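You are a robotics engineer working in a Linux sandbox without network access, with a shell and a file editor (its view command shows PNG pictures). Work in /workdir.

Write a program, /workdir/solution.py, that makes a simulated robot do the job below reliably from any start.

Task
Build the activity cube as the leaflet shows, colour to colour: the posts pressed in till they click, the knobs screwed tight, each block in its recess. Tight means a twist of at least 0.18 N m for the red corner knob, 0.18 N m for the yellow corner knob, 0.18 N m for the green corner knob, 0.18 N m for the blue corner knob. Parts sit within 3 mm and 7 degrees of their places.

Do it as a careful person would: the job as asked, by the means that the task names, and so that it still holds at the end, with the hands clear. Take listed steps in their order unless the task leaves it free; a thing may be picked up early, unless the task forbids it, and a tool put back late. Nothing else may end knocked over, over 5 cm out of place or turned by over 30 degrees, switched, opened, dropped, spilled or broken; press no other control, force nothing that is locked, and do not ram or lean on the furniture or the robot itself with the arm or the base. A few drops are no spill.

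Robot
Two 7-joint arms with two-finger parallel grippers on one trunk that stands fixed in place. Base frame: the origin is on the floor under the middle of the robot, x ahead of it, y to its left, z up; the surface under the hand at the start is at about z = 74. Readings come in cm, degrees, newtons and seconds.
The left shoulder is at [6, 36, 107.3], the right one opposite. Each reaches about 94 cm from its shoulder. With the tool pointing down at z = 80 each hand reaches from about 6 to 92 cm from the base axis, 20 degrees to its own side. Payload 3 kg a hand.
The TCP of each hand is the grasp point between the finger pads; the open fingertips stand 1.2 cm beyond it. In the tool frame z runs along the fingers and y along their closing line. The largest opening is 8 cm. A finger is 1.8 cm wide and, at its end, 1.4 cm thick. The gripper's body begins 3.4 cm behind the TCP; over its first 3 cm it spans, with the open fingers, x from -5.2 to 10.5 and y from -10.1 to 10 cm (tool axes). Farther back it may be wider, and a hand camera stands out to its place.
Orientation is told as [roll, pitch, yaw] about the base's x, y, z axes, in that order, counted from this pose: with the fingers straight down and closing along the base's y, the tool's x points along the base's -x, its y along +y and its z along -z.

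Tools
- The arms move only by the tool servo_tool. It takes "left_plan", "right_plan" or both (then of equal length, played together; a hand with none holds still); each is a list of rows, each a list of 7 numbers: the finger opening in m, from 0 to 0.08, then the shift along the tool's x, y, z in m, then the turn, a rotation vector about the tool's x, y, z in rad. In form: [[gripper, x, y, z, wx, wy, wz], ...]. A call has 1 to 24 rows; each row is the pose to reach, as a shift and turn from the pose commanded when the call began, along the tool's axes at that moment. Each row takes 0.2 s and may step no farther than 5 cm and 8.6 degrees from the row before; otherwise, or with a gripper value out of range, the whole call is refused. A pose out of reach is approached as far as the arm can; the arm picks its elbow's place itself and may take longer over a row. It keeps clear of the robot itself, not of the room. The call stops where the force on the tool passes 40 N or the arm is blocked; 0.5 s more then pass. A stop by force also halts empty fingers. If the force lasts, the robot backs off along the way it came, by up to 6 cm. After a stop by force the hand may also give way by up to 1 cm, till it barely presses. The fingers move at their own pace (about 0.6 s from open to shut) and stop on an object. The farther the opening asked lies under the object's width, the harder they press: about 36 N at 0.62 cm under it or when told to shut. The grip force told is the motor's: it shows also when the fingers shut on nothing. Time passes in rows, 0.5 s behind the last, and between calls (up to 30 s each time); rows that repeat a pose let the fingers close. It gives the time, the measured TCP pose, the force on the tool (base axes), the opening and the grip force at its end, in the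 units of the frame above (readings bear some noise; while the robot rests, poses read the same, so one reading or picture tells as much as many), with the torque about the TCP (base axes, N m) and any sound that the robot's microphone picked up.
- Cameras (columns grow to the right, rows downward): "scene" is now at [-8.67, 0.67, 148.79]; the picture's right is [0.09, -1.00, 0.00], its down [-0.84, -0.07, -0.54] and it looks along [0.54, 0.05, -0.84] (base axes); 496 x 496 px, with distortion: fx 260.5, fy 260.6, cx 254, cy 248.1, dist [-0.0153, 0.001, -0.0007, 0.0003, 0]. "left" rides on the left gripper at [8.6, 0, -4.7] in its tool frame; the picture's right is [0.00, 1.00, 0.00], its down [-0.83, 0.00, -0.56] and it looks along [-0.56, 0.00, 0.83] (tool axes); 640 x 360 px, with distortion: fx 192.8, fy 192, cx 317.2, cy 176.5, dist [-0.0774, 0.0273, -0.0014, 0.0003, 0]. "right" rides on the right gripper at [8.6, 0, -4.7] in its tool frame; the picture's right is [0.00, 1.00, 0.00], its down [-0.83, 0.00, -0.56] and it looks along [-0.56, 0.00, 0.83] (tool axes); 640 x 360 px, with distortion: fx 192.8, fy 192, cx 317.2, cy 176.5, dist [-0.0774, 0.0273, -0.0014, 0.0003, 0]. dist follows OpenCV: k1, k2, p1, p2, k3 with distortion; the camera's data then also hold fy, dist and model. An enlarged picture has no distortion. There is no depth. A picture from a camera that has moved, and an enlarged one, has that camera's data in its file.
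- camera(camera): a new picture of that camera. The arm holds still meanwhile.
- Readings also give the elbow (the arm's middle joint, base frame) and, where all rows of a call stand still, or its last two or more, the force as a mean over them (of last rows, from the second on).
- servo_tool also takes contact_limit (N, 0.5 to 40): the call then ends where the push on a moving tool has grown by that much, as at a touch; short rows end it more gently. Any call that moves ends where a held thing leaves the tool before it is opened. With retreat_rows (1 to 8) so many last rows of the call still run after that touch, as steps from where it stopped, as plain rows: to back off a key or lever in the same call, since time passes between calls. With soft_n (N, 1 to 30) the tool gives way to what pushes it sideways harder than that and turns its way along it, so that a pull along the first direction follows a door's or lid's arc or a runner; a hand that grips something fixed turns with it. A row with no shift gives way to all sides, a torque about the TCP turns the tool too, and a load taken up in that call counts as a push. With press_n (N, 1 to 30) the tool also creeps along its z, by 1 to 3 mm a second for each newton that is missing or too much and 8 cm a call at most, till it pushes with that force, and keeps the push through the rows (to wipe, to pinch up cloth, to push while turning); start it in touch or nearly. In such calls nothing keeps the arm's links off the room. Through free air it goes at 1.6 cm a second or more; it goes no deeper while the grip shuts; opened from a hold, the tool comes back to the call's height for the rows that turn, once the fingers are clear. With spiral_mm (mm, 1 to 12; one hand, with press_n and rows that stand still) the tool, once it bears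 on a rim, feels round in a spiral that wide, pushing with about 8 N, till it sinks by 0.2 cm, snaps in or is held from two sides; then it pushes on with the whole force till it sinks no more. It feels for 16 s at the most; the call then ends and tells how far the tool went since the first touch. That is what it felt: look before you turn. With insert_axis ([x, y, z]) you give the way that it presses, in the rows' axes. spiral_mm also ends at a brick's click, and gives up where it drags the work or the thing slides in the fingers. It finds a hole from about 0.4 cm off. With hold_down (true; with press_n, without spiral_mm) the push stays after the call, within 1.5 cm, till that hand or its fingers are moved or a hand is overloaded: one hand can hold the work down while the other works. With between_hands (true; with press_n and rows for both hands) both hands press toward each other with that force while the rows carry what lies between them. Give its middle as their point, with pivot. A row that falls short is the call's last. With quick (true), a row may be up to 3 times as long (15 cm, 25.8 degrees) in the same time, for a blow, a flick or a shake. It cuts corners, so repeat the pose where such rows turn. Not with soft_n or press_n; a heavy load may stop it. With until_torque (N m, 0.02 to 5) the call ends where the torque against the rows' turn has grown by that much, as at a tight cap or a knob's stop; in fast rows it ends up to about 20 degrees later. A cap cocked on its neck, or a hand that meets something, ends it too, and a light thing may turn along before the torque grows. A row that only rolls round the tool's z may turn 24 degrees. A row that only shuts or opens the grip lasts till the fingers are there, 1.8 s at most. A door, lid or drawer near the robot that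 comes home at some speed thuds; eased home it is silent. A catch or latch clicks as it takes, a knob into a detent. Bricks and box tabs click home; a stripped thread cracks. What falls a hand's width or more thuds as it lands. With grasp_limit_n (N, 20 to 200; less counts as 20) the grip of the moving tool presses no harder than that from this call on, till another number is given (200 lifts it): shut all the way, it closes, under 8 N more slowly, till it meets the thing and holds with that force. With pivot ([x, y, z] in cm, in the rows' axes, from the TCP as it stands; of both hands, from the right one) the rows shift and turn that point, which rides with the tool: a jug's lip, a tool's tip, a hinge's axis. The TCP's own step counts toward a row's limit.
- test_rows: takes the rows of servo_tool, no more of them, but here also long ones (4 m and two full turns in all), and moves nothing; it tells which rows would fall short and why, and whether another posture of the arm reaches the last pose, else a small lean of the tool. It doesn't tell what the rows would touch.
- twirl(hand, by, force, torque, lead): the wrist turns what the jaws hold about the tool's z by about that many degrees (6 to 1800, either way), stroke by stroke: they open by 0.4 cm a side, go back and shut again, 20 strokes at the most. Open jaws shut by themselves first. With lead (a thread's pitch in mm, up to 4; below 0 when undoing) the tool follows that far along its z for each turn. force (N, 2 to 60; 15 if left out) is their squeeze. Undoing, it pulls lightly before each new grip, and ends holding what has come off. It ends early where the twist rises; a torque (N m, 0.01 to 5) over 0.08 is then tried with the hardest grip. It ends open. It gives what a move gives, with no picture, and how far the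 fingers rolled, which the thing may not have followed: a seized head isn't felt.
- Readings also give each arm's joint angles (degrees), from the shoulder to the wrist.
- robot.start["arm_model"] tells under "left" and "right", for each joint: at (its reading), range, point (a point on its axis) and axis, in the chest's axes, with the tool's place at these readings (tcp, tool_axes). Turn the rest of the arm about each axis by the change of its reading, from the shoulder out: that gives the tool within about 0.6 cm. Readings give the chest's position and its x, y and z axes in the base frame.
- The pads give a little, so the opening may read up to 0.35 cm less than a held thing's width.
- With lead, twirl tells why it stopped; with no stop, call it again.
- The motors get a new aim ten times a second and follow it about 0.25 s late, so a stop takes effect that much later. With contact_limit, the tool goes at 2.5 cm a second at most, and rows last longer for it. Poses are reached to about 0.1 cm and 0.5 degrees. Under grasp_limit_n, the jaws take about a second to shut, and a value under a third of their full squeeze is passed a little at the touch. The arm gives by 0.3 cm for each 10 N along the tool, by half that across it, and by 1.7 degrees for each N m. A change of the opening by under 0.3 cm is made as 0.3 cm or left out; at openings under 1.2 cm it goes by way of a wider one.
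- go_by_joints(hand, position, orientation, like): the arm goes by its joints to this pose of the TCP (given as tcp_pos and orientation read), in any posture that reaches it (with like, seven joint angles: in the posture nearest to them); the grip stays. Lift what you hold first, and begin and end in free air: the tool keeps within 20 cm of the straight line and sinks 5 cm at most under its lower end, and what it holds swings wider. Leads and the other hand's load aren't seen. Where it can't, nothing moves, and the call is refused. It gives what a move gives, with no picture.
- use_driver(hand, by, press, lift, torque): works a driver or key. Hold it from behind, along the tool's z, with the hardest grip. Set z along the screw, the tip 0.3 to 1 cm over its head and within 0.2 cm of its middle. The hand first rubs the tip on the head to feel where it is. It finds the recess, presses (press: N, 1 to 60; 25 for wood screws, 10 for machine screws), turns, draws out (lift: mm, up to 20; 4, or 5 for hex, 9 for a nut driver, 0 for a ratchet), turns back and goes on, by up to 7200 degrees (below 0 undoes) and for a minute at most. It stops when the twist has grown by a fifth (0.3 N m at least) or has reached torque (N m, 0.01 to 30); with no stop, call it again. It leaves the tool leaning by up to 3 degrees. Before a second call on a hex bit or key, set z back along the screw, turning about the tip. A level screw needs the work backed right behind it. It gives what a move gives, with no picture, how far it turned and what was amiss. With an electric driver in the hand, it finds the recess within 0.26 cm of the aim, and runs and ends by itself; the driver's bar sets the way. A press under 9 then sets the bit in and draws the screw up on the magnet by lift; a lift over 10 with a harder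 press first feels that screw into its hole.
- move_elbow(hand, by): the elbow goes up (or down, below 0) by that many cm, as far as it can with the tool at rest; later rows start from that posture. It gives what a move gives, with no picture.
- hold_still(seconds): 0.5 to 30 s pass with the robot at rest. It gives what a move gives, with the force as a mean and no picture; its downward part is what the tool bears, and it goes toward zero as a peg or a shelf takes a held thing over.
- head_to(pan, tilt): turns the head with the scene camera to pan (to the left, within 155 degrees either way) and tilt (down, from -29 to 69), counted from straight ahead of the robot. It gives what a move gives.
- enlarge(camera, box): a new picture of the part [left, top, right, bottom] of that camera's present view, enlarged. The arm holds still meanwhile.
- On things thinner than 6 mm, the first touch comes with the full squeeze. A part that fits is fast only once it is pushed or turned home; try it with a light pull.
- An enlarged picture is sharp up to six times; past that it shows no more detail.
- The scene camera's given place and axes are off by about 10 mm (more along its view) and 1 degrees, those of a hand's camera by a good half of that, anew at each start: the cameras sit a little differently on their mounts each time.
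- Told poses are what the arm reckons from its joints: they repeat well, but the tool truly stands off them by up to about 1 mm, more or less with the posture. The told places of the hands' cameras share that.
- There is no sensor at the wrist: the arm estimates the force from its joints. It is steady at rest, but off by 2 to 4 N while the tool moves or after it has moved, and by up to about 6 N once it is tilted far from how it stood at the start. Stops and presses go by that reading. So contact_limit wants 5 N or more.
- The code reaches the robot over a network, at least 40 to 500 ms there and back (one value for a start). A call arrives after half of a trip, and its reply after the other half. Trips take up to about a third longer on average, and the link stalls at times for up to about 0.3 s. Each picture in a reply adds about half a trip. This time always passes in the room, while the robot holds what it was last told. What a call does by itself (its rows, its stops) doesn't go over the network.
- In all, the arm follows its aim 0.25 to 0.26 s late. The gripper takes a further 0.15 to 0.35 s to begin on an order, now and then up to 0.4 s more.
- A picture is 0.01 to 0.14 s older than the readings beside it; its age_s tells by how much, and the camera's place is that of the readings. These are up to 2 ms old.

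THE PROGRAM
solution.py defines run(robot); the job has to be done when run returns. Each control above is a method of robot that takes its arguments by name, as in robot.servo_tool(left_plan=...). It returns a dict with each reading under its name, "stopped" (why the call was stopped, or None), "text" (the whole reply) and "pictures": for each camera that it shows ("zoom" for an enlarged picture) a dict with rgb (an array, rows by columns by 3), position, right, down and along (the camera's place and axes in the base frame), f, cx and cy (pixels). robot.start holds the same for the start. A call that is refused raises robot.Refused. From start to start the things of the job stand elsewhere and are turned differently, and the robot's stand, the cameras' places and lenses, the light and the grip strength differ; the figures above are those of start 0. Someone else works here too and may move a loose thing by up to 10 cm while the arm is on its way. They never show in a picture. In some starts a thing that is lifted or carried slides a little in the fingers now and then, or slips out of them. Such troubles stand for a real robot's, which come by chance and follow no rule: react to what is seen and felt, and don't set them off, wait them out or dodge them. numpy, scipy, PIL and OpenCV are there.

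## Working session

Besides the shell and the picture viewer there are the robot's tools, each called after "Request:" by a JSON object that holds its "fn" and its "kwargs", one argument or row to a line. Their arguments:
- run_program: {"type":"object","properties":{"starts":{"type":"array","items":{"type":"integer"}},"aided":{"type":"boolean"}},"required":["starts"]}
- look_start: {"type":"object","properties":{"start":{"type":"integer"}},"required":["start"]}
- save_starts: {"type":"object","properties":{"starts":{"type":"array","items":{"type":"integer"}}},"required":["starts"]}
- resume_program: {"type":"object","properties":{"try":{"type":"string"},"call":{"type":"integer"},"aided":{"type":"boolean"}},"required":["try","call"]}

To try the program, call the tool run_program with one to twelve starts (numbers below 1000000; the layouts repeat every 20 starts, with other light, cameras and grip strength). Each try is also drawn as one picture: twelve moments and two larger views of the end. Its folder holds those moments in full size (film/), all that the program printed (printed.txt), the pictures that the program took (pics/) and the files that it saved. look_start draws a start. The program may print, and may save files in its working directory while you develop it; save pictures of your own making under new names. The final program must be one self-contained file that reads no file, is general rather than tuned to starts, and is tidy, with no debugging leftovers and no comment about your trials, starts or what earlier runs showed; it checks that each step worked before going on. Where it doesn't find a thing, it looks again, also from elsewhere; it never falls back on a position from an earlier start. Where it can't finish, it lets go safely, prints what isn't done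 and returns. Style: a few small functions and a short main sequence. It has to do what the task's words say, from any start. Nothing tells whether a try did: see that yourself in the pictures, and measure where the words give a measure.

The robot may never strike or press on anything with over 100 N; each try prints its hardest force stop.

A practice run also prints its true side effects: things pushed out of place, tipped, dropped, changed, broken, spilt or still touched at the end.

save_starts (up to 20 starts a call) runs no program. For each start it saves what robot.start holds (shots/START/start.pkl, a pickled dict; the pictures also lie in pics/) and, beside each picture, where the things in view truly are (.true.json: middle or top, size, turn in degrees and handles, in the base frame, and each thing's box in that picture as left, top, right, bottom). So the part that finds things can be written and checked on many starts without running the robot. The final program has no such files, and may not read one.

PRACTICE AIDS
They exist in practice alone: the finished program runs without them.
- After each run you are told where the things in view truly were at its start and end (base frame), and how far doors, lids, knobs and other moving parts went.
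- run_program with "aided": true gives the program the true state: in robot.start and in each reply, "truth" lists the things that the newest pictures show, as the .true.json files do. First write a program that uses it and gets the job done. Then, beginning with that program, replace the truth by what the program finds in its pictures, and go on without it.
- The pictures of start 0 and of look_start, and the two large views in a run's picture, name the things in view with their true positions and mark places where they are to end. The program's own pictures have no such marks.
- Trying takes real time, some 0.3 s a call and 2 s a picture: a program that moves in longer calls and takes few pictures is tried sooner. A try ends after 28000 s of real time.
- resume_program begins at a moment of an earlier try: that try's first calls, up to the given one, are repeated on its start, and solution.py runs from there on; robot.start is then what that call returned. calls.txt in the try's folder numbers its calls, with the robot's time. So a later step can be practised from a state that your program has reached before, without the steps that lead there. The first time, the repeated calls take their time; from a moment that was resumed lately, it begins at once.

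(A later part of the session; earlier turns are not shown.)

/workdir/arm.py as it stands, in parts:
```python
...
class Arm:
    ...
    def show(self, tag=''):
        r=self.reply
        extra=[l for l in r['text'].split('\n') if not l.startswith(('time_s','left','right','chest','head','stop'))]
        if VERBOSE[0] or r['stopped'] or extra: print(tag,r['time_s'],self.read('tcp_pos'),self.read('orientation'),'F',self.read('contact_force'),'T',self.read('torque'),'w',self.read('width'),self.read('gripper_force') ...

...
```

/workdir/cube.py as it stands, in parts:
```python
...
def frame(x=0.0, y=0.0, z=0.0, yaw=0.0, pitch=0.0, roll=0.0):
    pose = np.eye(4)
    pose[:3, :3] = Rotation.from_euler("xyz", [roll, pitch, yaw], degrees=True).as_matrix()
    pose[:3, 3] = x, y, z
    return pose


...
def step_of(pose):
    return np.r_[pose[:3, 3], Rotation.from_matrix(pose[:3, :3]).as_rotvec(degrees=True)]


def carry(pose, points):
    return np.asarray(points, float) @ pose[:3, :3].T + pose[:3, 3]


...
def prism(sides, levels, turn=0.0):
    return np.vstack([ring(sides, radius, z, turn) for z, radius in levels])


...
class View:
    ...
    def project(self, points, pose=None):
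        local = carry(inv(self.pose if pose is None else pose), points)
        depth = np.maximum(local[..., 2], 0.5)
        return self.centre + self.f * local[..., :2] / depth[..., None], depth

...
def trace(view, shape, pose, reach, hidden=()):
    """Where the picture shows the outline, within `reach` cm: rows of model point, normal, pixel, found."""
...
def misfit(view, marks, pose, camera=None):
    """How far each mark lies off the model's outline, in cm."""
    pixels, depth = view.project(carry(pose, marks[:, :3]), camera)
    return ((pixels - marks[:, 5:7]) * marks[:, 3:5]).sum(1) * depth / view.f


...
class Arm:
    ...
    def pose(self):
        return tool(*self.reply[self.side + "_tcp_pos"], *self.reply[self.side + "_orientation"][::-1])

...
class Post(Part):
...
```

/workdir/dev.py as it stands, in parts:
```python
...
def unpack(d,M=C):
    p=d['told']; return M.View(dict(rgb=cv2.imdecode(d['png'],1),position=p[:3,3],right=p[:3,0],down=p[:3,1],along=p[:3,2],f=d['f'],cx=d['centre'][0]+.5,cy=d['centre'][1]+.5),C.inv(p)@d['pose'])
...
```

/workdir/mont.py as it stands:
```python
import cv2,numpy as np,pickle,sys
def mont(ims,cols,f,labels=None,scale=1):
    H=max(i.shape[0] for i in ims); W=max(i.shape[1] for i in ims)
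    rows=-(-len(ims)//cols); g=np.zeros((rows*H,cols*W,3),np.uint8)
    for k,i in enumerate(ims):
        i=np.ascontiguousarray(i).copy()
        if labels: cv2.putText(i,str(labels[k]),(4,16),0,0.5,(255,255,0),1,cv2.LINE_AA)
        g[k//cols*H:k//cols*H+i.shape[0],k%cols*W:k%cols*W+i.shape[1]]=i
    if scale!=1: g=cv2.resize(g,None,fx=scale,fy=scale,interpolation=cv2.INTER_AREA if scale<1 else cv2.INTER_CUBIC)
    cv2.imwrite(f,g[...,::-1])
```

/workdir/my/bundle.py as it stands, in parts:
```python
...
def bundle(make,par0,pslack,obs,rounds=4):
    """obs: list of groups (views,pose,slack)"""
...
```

```bash
cd /workdir && ls runs/017_start9; cat > show.py <<'E'
"""python show.py RUN idx idx ... -> my/a.png"""
import sys,glob,pickle,cv2,numpy as np
sys.path.insert(0,'/workdir')
import cube as C, dev
from mont import mont
def load(run): return pickle.load(open(glob.glob(f'/workdir/runs/{int(run):03d}_*')[0]+'/seen.pkl','rb'))
def draw(view,shape,pose,hidden=()):
    im=view.rgb.astype(np.uint8).copy(); m=C.trace(view,shape,pose,.12,hidden)
    if len(m)==0: return im
    at=view.project(C.carry(pose,m[:,:3]))[0]; e=np.abs(C.misfit(view,m,pose)); close=.03+view.project(pose[:3,3])[1]/view.f
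    for a,k,x in zip(at,m,e): cv2.circle(im,tuple(np.int32(a*8)),8,(255,255,255) if k[7] and x<close else ((0,255,255) if k[7] else (0,0,0)),-1,cv2.LINE_AA,3)
    return im
if __name__=='__main__':
    S=load(sys.argv[1]); I=[int(a) for a in sys.argv[2:]]
    ims=[draw(dev.unpack(S[i]['view']),S[i]['shape'],S[i]['pose'],S[i]['hidden']) for i in I]
    mont(ims,2 if len(I) in(2,4) else 3,'/workdir/my/a.png',[f"{i} {S[i]['who']} {S[i]['part']} {S[i]['share']:.2f}" for i in I],scale=1 if len(I)<3 else .75)
E
grep -vE '^ +[0-9]+   [lr] ' runs/017_start9/log.txt | cut -c1-190 | awk 'NR<=48 || /pink/ {p=1} /green post/{p=0} p' | head -100
```

```text
calls.txt
film
film.png
log.txt
pics
printed.txt
seen.pkl
solution.py
   6   fit survey 0 [67.1   3.82 74.   -0.08] d [ 0.1   0.02  0.    0.    0.   -0.08] 1.0
   6   fit survey 1 [59.7  28.04 74.   68.98] d [-0.11 -0.16  0.    0.    0.    2.01] 0.12
   6   fit survey 2 [ 75.54 -30.38  74.   127.46] d [0.17 0.2  0.   0.   0.   1.88] 0.11
   6   fit survey 3 [ 67.12 -33.75  74.    -1.71] d [-0.29  0.03  0.    0.    0.    2.48] 0.12
   6   fit survey 4 [ 67.14  -3.95  74.   -88.41] d [ 0.32 -0.29  0.    0.    0.   -4.69] 0.29
   6   fit survey 5 [62.51 28.24 74.   53.17] d [-0.16 -0.45  0.    0.    0.   -6.25] 0.12
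  40 =  calib right [-0.38 -0.78  1.21 -0.07  0.09  0.23] [65.56  5.21 74.    0.    0.   -0.44]
  46   fit survey 6 [65.56  5.21 74.   -0.44] d [-0.04  0.01  0.    0.    0.   -0.44] 1.0
  46   fit survey 7 [ 73.48 -28.98  74.   127.79] d [0.2  0.25 0.   0.   0.   2.21] 0.15
  46   fit survey 8 [57.86 29.66 74.   69.84] d [-0.26  0.26  0.    0.    0.    2.05] 0.11
  46   fit survey 9 [61.19 29.39 74.   50.62] d [-0.06 -0.27  0.    0.    0.   -3.79] 0.11
  46   fit survey 10 [ 65.54  -2.57  74.   -88.83] d [ 0.34 -0.3   0.    0.    0.   -5.11] 0.29
  46   fit survey 11 [ 67.02   0.46  74.   -53.59] d [ 0.27 -0.2   0.    0.    0.   -2.54] 0.23
  80 =  calib left [-0.21 -0.09  0.69  0.3  -0.17 -0.05] [65.65  5.16 74.    0.    0.   -0.17]
  82   fit track 12 [65.62  5.14 74.   -0.2 ] d [-0.03 -0.01 -0.    0.    0.   -0.04] 0.97
  87 . l servo {'contact_limit': 10} [76.24, 5.16, 75.72] [-0.1, -0.2, -0.1] F [0.3, 1.7, -1.3] w 7.99  
  92 . l servo {'contact_limit': 20} [69.61, 5.11, 75.71] [0.4, -0.2, -0.2] F [2.0, 3.6, 0.6] w 7.99  
  96   fit track 13 [59.88  5.14 73.98 -0.26] d [ 0.09 -0.01 -0.02  0.    0.   -0.06] 0.99
  96 =  blue post
 101   fit survey 14 [ 68.49 -28.31  74.4  -21.83] d [ 0.06  0.1   0.    0.    0.   -6.83] 0.43
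 101   fit survey 15 [ 69.78 -28.74  74.4  -16.66] d [ 0.98  0.12  0.    0.    0.   -1.66] 0.59
 101   fit survey 16 [ 70.09 -28.83  74.4  -15.14] d [ 1.11  0.06  0.    0.    0.   -0.14] 0.61
 101   fit survey 17 [ 68.49 -28.31  74.4  -21.83] d [ 0.06  0.1   0.    0.    0.   -6.83] 0.43
 101   fit survey 18 [ 48.77  36.59  74.4  -17.16] d [-0.02 -0.03  0.    0.    0.   12.84] 0.21
 101   fit survey 19 [49.06 36.63 74.4  -9.57] d [-0.04 -0.21  0.    0.    0.   20.43] 0.19
 105   fit inspect 20 [ 68.4  -28.47  74.4    5.89] d [ 0.33 -0.12  0.    0.    0.   12.71] 0.67
 108   fit pick 21 [ 68.62 -28.17  74.4    1.67] d [ 0.25  0.28  0.    0.    0.   -4.22] 0.6
 115 . r servo {'contact_limit': 10} [68.55, -28.13, 83.5] [0.0, 0.0, 1.9] F [0.0, 2.4, 2.1] w 3.83  
 124   fit track 22 [59.78  5.26 74.   -0.44] d [-0.1   0.12  0.    0.    0.   -0.18] 0.99
 124   fit in_hand 23  d [ 0.76 -0.01 -0.04  0.12 -0.75  5.45] 0.93
 130 . r servo {'contact_limit': 8} [67.34, 12.07, 84.92] [-0.3, 0.7, 5.3] F [-0.2, 3.2, 0.1] w 2.19 stopped in row 11 (right hand): TOUCH 
 144 ! r servo {'press_n': 8, 'spiral_mm': 3} [67.24, 12.41, 83.81] [-0.1, 0.9, 2.4] F [-1.5, 0.6, 3.2] w 2.19 stopped in row 4 (right hand): it sank and bears again, or is held from two sid
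 144 =  placed blue post [-0.11  0.28 -0.04 -0.26  0.14 -2.83] held [ 0.76 -0.01 -0.04  0.12 -0.75  5.45]
 148   fit track 24 [59.87  5.43 74.01  1.48] d [0.09 0.18 0.01 0.   0.   1.92] 0.93
 148   fit check 25 [66.54 12.41 74.83  1.98] d [ 0.06 -0.    0.02 -0.   -0.73  0.5 ] 0.97
 148 =  check blue post (array([ 0.06, -0.  ,  0.02, -0.  , -0.73,  0.5 ]), 0.972972972972973)
 154   fit survey 26 [ 57.09 -29.02  74.4    0.56] d [ 1.6  -0.21  0.    0.    0.   15.56] 0.66
 154   fit survey 27 [ 57.09 -29.02  74.4    0.54] d [ 1.4  -0.27  0.    0.    0.   15.54] 0.66
 154   fit survey 28 [ 57.09 -29.02  74.4    0.56] d [ 1.6  -0.21  0.    0.    0.   15.56] 0.66
 154   fit survey 29 [ 57.09 -29.02  74.4    0.56] d [ 1.6  -0.21  0.    0.    0.   15.56] 0.66
 154   fit survey 30 [ 57.09 -29.02  74.4    0.55] d [ 1.16 -0.12  0.    0.    0.   15.55] 0.66
 154   fit survey 31 [ 57.09 -29.02  74.4    0.66] d [ 0.09  0.    0.    0.    0.   15.66] 0.66
 157   fit inspect 32 [ 55.58 -28.26  74.4    0.3 ] d [ 0.7  -0.25  0.    0.    0.   -0.26] 0.77
 160   fit pick 33 [ 55.58 -28.26  74.4   -0.24] d [-0.   -0.    0.    0.    0.   -0.54] 0.72
 167 . r servo {'contact_limit': 10} [55.57, -28.28, 83.45] [0.1, 0.2, -0.1] F [-0.9, 1.6, 0.5] w 3.89  
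 176   fit track 34 [59.86  5.4  74.04  1.58] d [-0.01 -0.04  0.04  0.    0.    0.1 ] 0.98
 176   fit in_hand 35  d [ 0.1  -0.07 -0.04 -0.11 -0.8   5.11] 0.9
 182 . r servo {'contact_limit': 8} [66.96, -1.18, 84.89] [-0.2, 1.1, 6.8] F [2.0, 1.7, 1.5] w 2.19 stopped in row 13 (right hand): TOUCH 
 194 ! r servo {'press_n': 8, 'spiral_mm': 3} [67.03, -1.09, 83.87] [-0.5, 0.7, 2.9] F [1.3, 2.2, 2.9] w 2.19 stopped in row 4 (right hand): it sank and bears again, or is held from two side
 304 =  pink panel
 310   fit survey 62 [ 62.22 -17.93  74.4   -1.86] d [-0.18 -0.33  0.    0.    0.   -1.86] 0.36
 310   fit survey 63 [ 68.06 -17.98  74.4   -0.44] d [ 0.66  0.02  0.    0.    0.   -0.44] 0.23
 310   fit survey 64 [ 62.78 -17.93  74.4  -12.76] d [-0.13 -0.38  0.    0.    0.    2.24] 0.26
 310   fit survey 65 [ 34.89 -24.65  74.4    0.44] d [ 0.29 -0.05  0.    0.    0.    0.44] 0.19
 310   fit survey 66 [ 34.9  -26.23  74.4    0.43] d [0.3  0.17 0.   0.   0.   0.43] 0.2
 310   fit survey 67 [ 34.31 -35.74  74.4   -0.04] d [-0.29  0.26  0.    0.    0.   -0.04] 0.2
 316   fit inspect 68 [ 61.74 -17.75  74.4   -0.57] d [-0.08  0.18  0.    0.    0.    1.29] 0.66
 319   fit pick 69 [ 61.82 -17.73  74.4   -0.68] d [ 0.07  0.02  0.    0.    0.   -0.11] 0.34
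 319 !! setback: it is no longer where it was
 321 =  pink panel
 326   fit survey 70 [ 62.22 -17.93  74.4   -1.96] d [-0.18 -0.33  0.    0.    0.   -1.96] 0.38
 326   fit survey 71 [ 68.06 -17.98  74.4   -0.4 ] d [ 0.66  0.02  0.    0.    0.   -0.4 ] 0.23
 326   fit survey 72 [ 62.83 -17.97  74.4  -11.67] d [-0.26 -0.45  0.    0.    0.    3.33] 0.29
 326   fit survey 73 [ 34.88 -24.67  74.4    0.49] d [ 0.28 -0.07  0.    0.    0.    0.49] 0.19
 326   fit survey 74 [ 34.9  -27.57  74.4    0.34] d [ 0.3  -0.17  0.    0.    0.    0.34] 0.2
 326   fit survey 75 [ 34.89 -26.28  74.4    0.37] d [0.29 0.12 0.   0.   0.   0.37] 0.19
 332   fit inspect 76 [ 62.32 -17.57  74.4   -0.83] d [-0.1  -0.04  0.    0.    0.    1.13] 0.29
 341   fit inspect 77 [ 68.04 -17.78  74.4   -0.93] d [0.88 0.75 0.   0.   0.   8.03] 0.14
 351   fit inspect 78 [ 35.18 -30.37  74.4   -0.72] d [-0.11 -0.2   0.    0.    0.   -1.06] 0.28
 356 !! setback: it is not to be seen
 356 =  pink panel
 356   fit survey 79 [34.6  48.28 74.4   0.35] d [0.2  0.68 0.   0.   0.   0.35] 0.19
 356   fit survey 80 [ 54.45  -2.68  74.4  -87.91] d [ 0.08 -0.75  0.    0.    0.    2.09] 0.23
 356   fit survey 81 [34.76  3.2  74.4   0.01] d [0.16 0.   0.   0.   0.   0.01] 0.23
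 356   fit survey 82 [ 53.71  -2.71  74.4  -87.96] d [0.11 0.31 0.   0.   0.   2.04] 0.22
 356   fit survey 83 [34.62 45.57 74.4   0.58] d [0.22 0.57 0.   0.   0.   0.58] 0.24
 356   fit survey 84 [ 65.25 -11.6   74.4   80.9 ] d [ 0.1  -0.64  0.    0.    0.   -0.1 ] 0.13
 362   fit inspect 85 [  56.65   -4.59   74.4  -120.77] d [-0.23  0.56  0.    0.    0.    1.42] 0.1
 371   fit inspect 86 [35.98 45.4  74.4   0.72] d [-0.23  0.03  0.    0.    0.    0.14] 0.33
 380   fit inspect 87 [34.8   0.87 74.4  -0.15] d [ 0.24  0.27  0.    0.    0.   -0.16] 0.24
 385 !! setback: it is not to be seen
 385 =  pink panel
 385   fit survey 88 [ 62.01 -17.87  74.4   -0.79] d [-0.19 -0.47  0.    0.    0.   -0.79] 0.32
 385   fit survey 89 [ 68.21 -17.98  74.4    1.22] d [0.81 0.02 0.   0.   0.   1.22] 0.24
 385   fit survey 90 [ 62.03 -16.95  74.4   -0.55] d [-1.25  0.13  0.    0.    0.   14.45] 0.21
 385   fit survey 91 [34.62 47.41 74.4   0.2 ] d [ 0.22 -0.19  0.    0.    0.    0.2 ] 0.19
 385   fit survey 92 [34.62 45.57 74.4   0.49] d [0.22 0.57 0.   0.   0.   0.49] 0.23
 385   fit survey 93 [34.79 -0.8  74.4   0.3 ] d [0.19 0.   0.   0.   0.   0.3 ] 0.23
 390   fit inspect 94 [ 61.83 -17.69  74.4   -0.53] d [-0.17 -0.03  0.    0.    0.    0.27] 0.66
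 393   fit pick 95 [ 61.85 -17.65  74.4   -0.86] d [ 0.02  0.05  0.    0.    0.   -0.34] 0.31
 393 !! setback: it is no longer where it was
 393 !! Stopped, as it is no longer where it was. Not done: pink panel, teal panel, purple panel, orange panel, lid, blue knob, green knob, yellow knob, red knob, yellow block, green block, 
```

```bash
cd /workdir && python show.py 17 20 21 23 62 68 69 76 26 65
```

```text
(no output)
```

View /workdir/my/a.png

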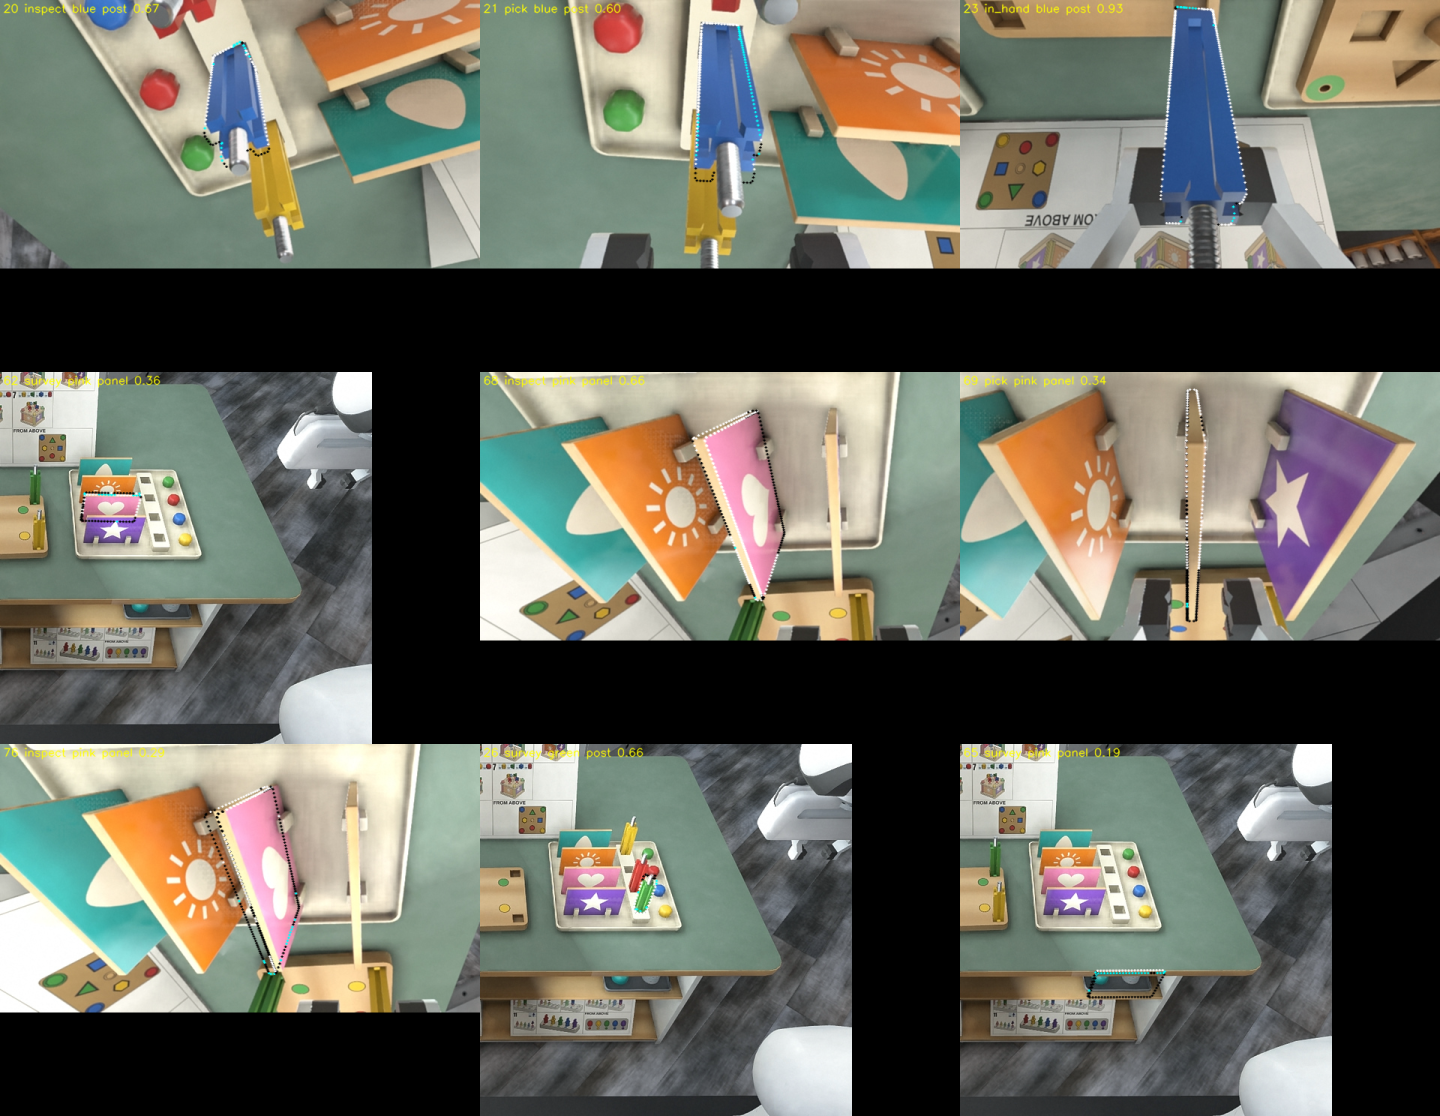

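```bash
cd /workdir && cat > my/v2.py <<'E'
import sys; sys.path.insert(0,'/workdir'); sys.path.insert(0,'/workdir/my')
from bundle import *
import show,dev,cube as C
S=show.load(17)
def make_for(c):
    def make(p):
        w,h,ch,g,lead,dl=p
        out=[]
        for i,j in CORNERS.values():
            out.append(np.vstack([box((g*i,w*i),(g*j,w*j),(1.2,h-dl)),box((lead*i,w*i),(lead*j,w*j),(h,))]))
        out.append(box((-.6,.6),(-.6,.6),(1.2,h)))
        out.append(np.vstack([box((-w+ch,w-ch),(-w+ch,w-ch),(0,)),box((-w,w),(-w,w),(ch,1.3))]))
        return [(c,b) for b in out]+[(None,prism(8,[(9.7,.5),(12.1,.5)]))]
    return make
ims=[]
for i,s in enumerate(S):
    if s['who']=='in_hand':
        v=dev.unpack(s['view'],vis); c=s['part'].split()[0]; hand=s['guess']
        G=C.Post.grasp; P=hand@inv(G); d=inv(s['guess'])@s['pose']; P=P@frame(-d[0,3],d[1,3],0)
        par,poses,res=bundle(make_for(c),(1.1,9.7,.1,.36,.5,.5),(.02,.1,.1,.05,.05,0.01),[([v],P,(.5,.1,.05,.2,.01,.01))],6)
        print(i,c,par,res,step_of(G@inv(hand)@poses[0]))
        ims.append(dbg.draw(vis,v,make_for(c)(par),poses[0])[:,200:440])
mont(ims,4,'my/a.png',scale=1.6)
E
python my/v2.py; grep -E 'placed|check|snap|spiral' runs/017_start9/log.txt | cut -c1-330
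```

```text
23 blue [1.11 9.65 0.01 0.32 0.53 0.5 ] [0.] [-0.52  0.02  0.04 -0.13 -0.   -0.  ]
35 green [1.11 9.68 0.02 0.35 0.52 0.5 ] [0.] [ 0.13  0.03  0.05 -0.03 -0.   -0.  ]
47 yellow [ 1.09  9.62 -0.06  0.38  0.49  0.5 ] [0.01] [ 0.01  0.04  0.04  0.11 -0.   -0.  ]
59 red [ 1.1   9.6  -0.01  0.37  0.52  0.5 ] [0.01] [ 0.01  0.14  0.04  0.68 -0.   -0.  ]
 144 ! r servo {'press_n': 8, 'spiral_mm': 3} [67.24, 12.41, 83.81] [-0.1, 0.9, 2.4] F [-1.5, 0.6, 3.2] w 2.19 stopped in row 4 (right hand): it sank and bears again, or is held from two sides ['the right tool went since the first touch: [-0.1, 0.31, -1.1]', 'heard: snap']
 144 =  placed blue post [-0.11  0.28 -0.04 -0.26  0.14 -2.83] held [ 0.76 -0.01 -0.04  0.12 -0.75  5.45]
 148   fit check 25 [66.54 12.41 74.83  1.98] d [ 0.06 -0.    0.02 -0.   -0.73  0.5 ] 0.97
 148 =  check blue post (array([ 0.06, -0.  ,  0.02, -0.  , -0.73,  0.5 ]), 0.972972972972973)
 194 ! r servo {'press_n': 8, 'spiral_mm': 3} [67.03, -1.09, 83.87] [-0.5, 0.7, 2.9] F [1.3, 2.2, 2.9] w 2.19 stopped in row 4 (right hand): it sank and bears again, or is held from two sides ['the right tool went since the first touch: [0.02, 0.02, -1.01]']
 194 =  placed green post [ 0.16 -0.02  0.02 -0.53 -0.33 -3.92] held [ 0.1  -0.07 -0.04 -0.11 -0.8   5.11]
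 199 ! r servo {'press_n': 22} [67.1, -1.16, 83.73] [-0.2, 0.4, 2.8] F [-5.2, -2.8, 20.9] w 2.19  ['heard: snap']
 204   fit check 37 [67.12 -1.15 74.81  2.48] d [-0.03  0.01  0.   -0.03 -1.28  0.25] 0.79
 204 =  check green post (array([ 0.17,  0.01,  0.  , -0.03, -1.28,  0.25]), 0.7924528301886793)
 244 ! r servo {'press_n': 8, 'spiral_mm': 3} [53.41, -1.72, 83.95] [-0.2, 0.3, 3.7] F [-1.0, 1.6, 2.1] w 2.16 stopped in row 4 (right hand): it sank and bears again, or is held from two sides ['the right tool went since the first touch: [0.02, -0.1, -1.04]', 'heard: snap']
 244 =  placed yellow post [-0.02 -0.15  0.02 -0.06 -0.06 -3.71] held [ 0.02 -0.07 -0.02 -0.34 -0.46  5.17]
 249   fit check 49 [53.38 -1.77 74.84 -1.14] d [-0.08 -0.08  0.04 -0.16  0.33 -3.5 ] 0.78
 249 =  check yellow post (array([-0.08, -0.08,  0.04, -0.16,  0.33, -3.5 ]), 0.7814569536423841)
 296 ! r servo {'press_n': 8, 'spiral_mm': 3} [53.09, 11.89, 84.06] [-0.1, 0.7, 3.8] F [0.0, 2.7, 3.0] w 2.16 stopped in row 4 (right hand): it sank and bears again, or is held from two sides ['the right tool went since the first touch: [0.04, -0.06, -0.9]']
 296 =  placed red post [ 0.08 -0.01  0.17  0.45 -0.09 -3.71] held [ 0.12 -0.04 -0.05 -0.59 -0.69  5.39]
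 300 ! r servo {'press_n': 17} [53.04, 11.98, 83.93] [-0.3, 0.5, 3.7] F [-5.5, -0.4, 17.0] w 2.19  ['heard: snap']
 304   fit check 61 [53.11 11.92 74.88 -0.19] d [-0.22 -0.25  0.1  -0.26 -2.22 -2.33] 0.94
 304 =  check red post (array([ 0.19, -0.07,  0.1 , -0.26, -2.22, -2.33]), 0.9387755102040817)
```

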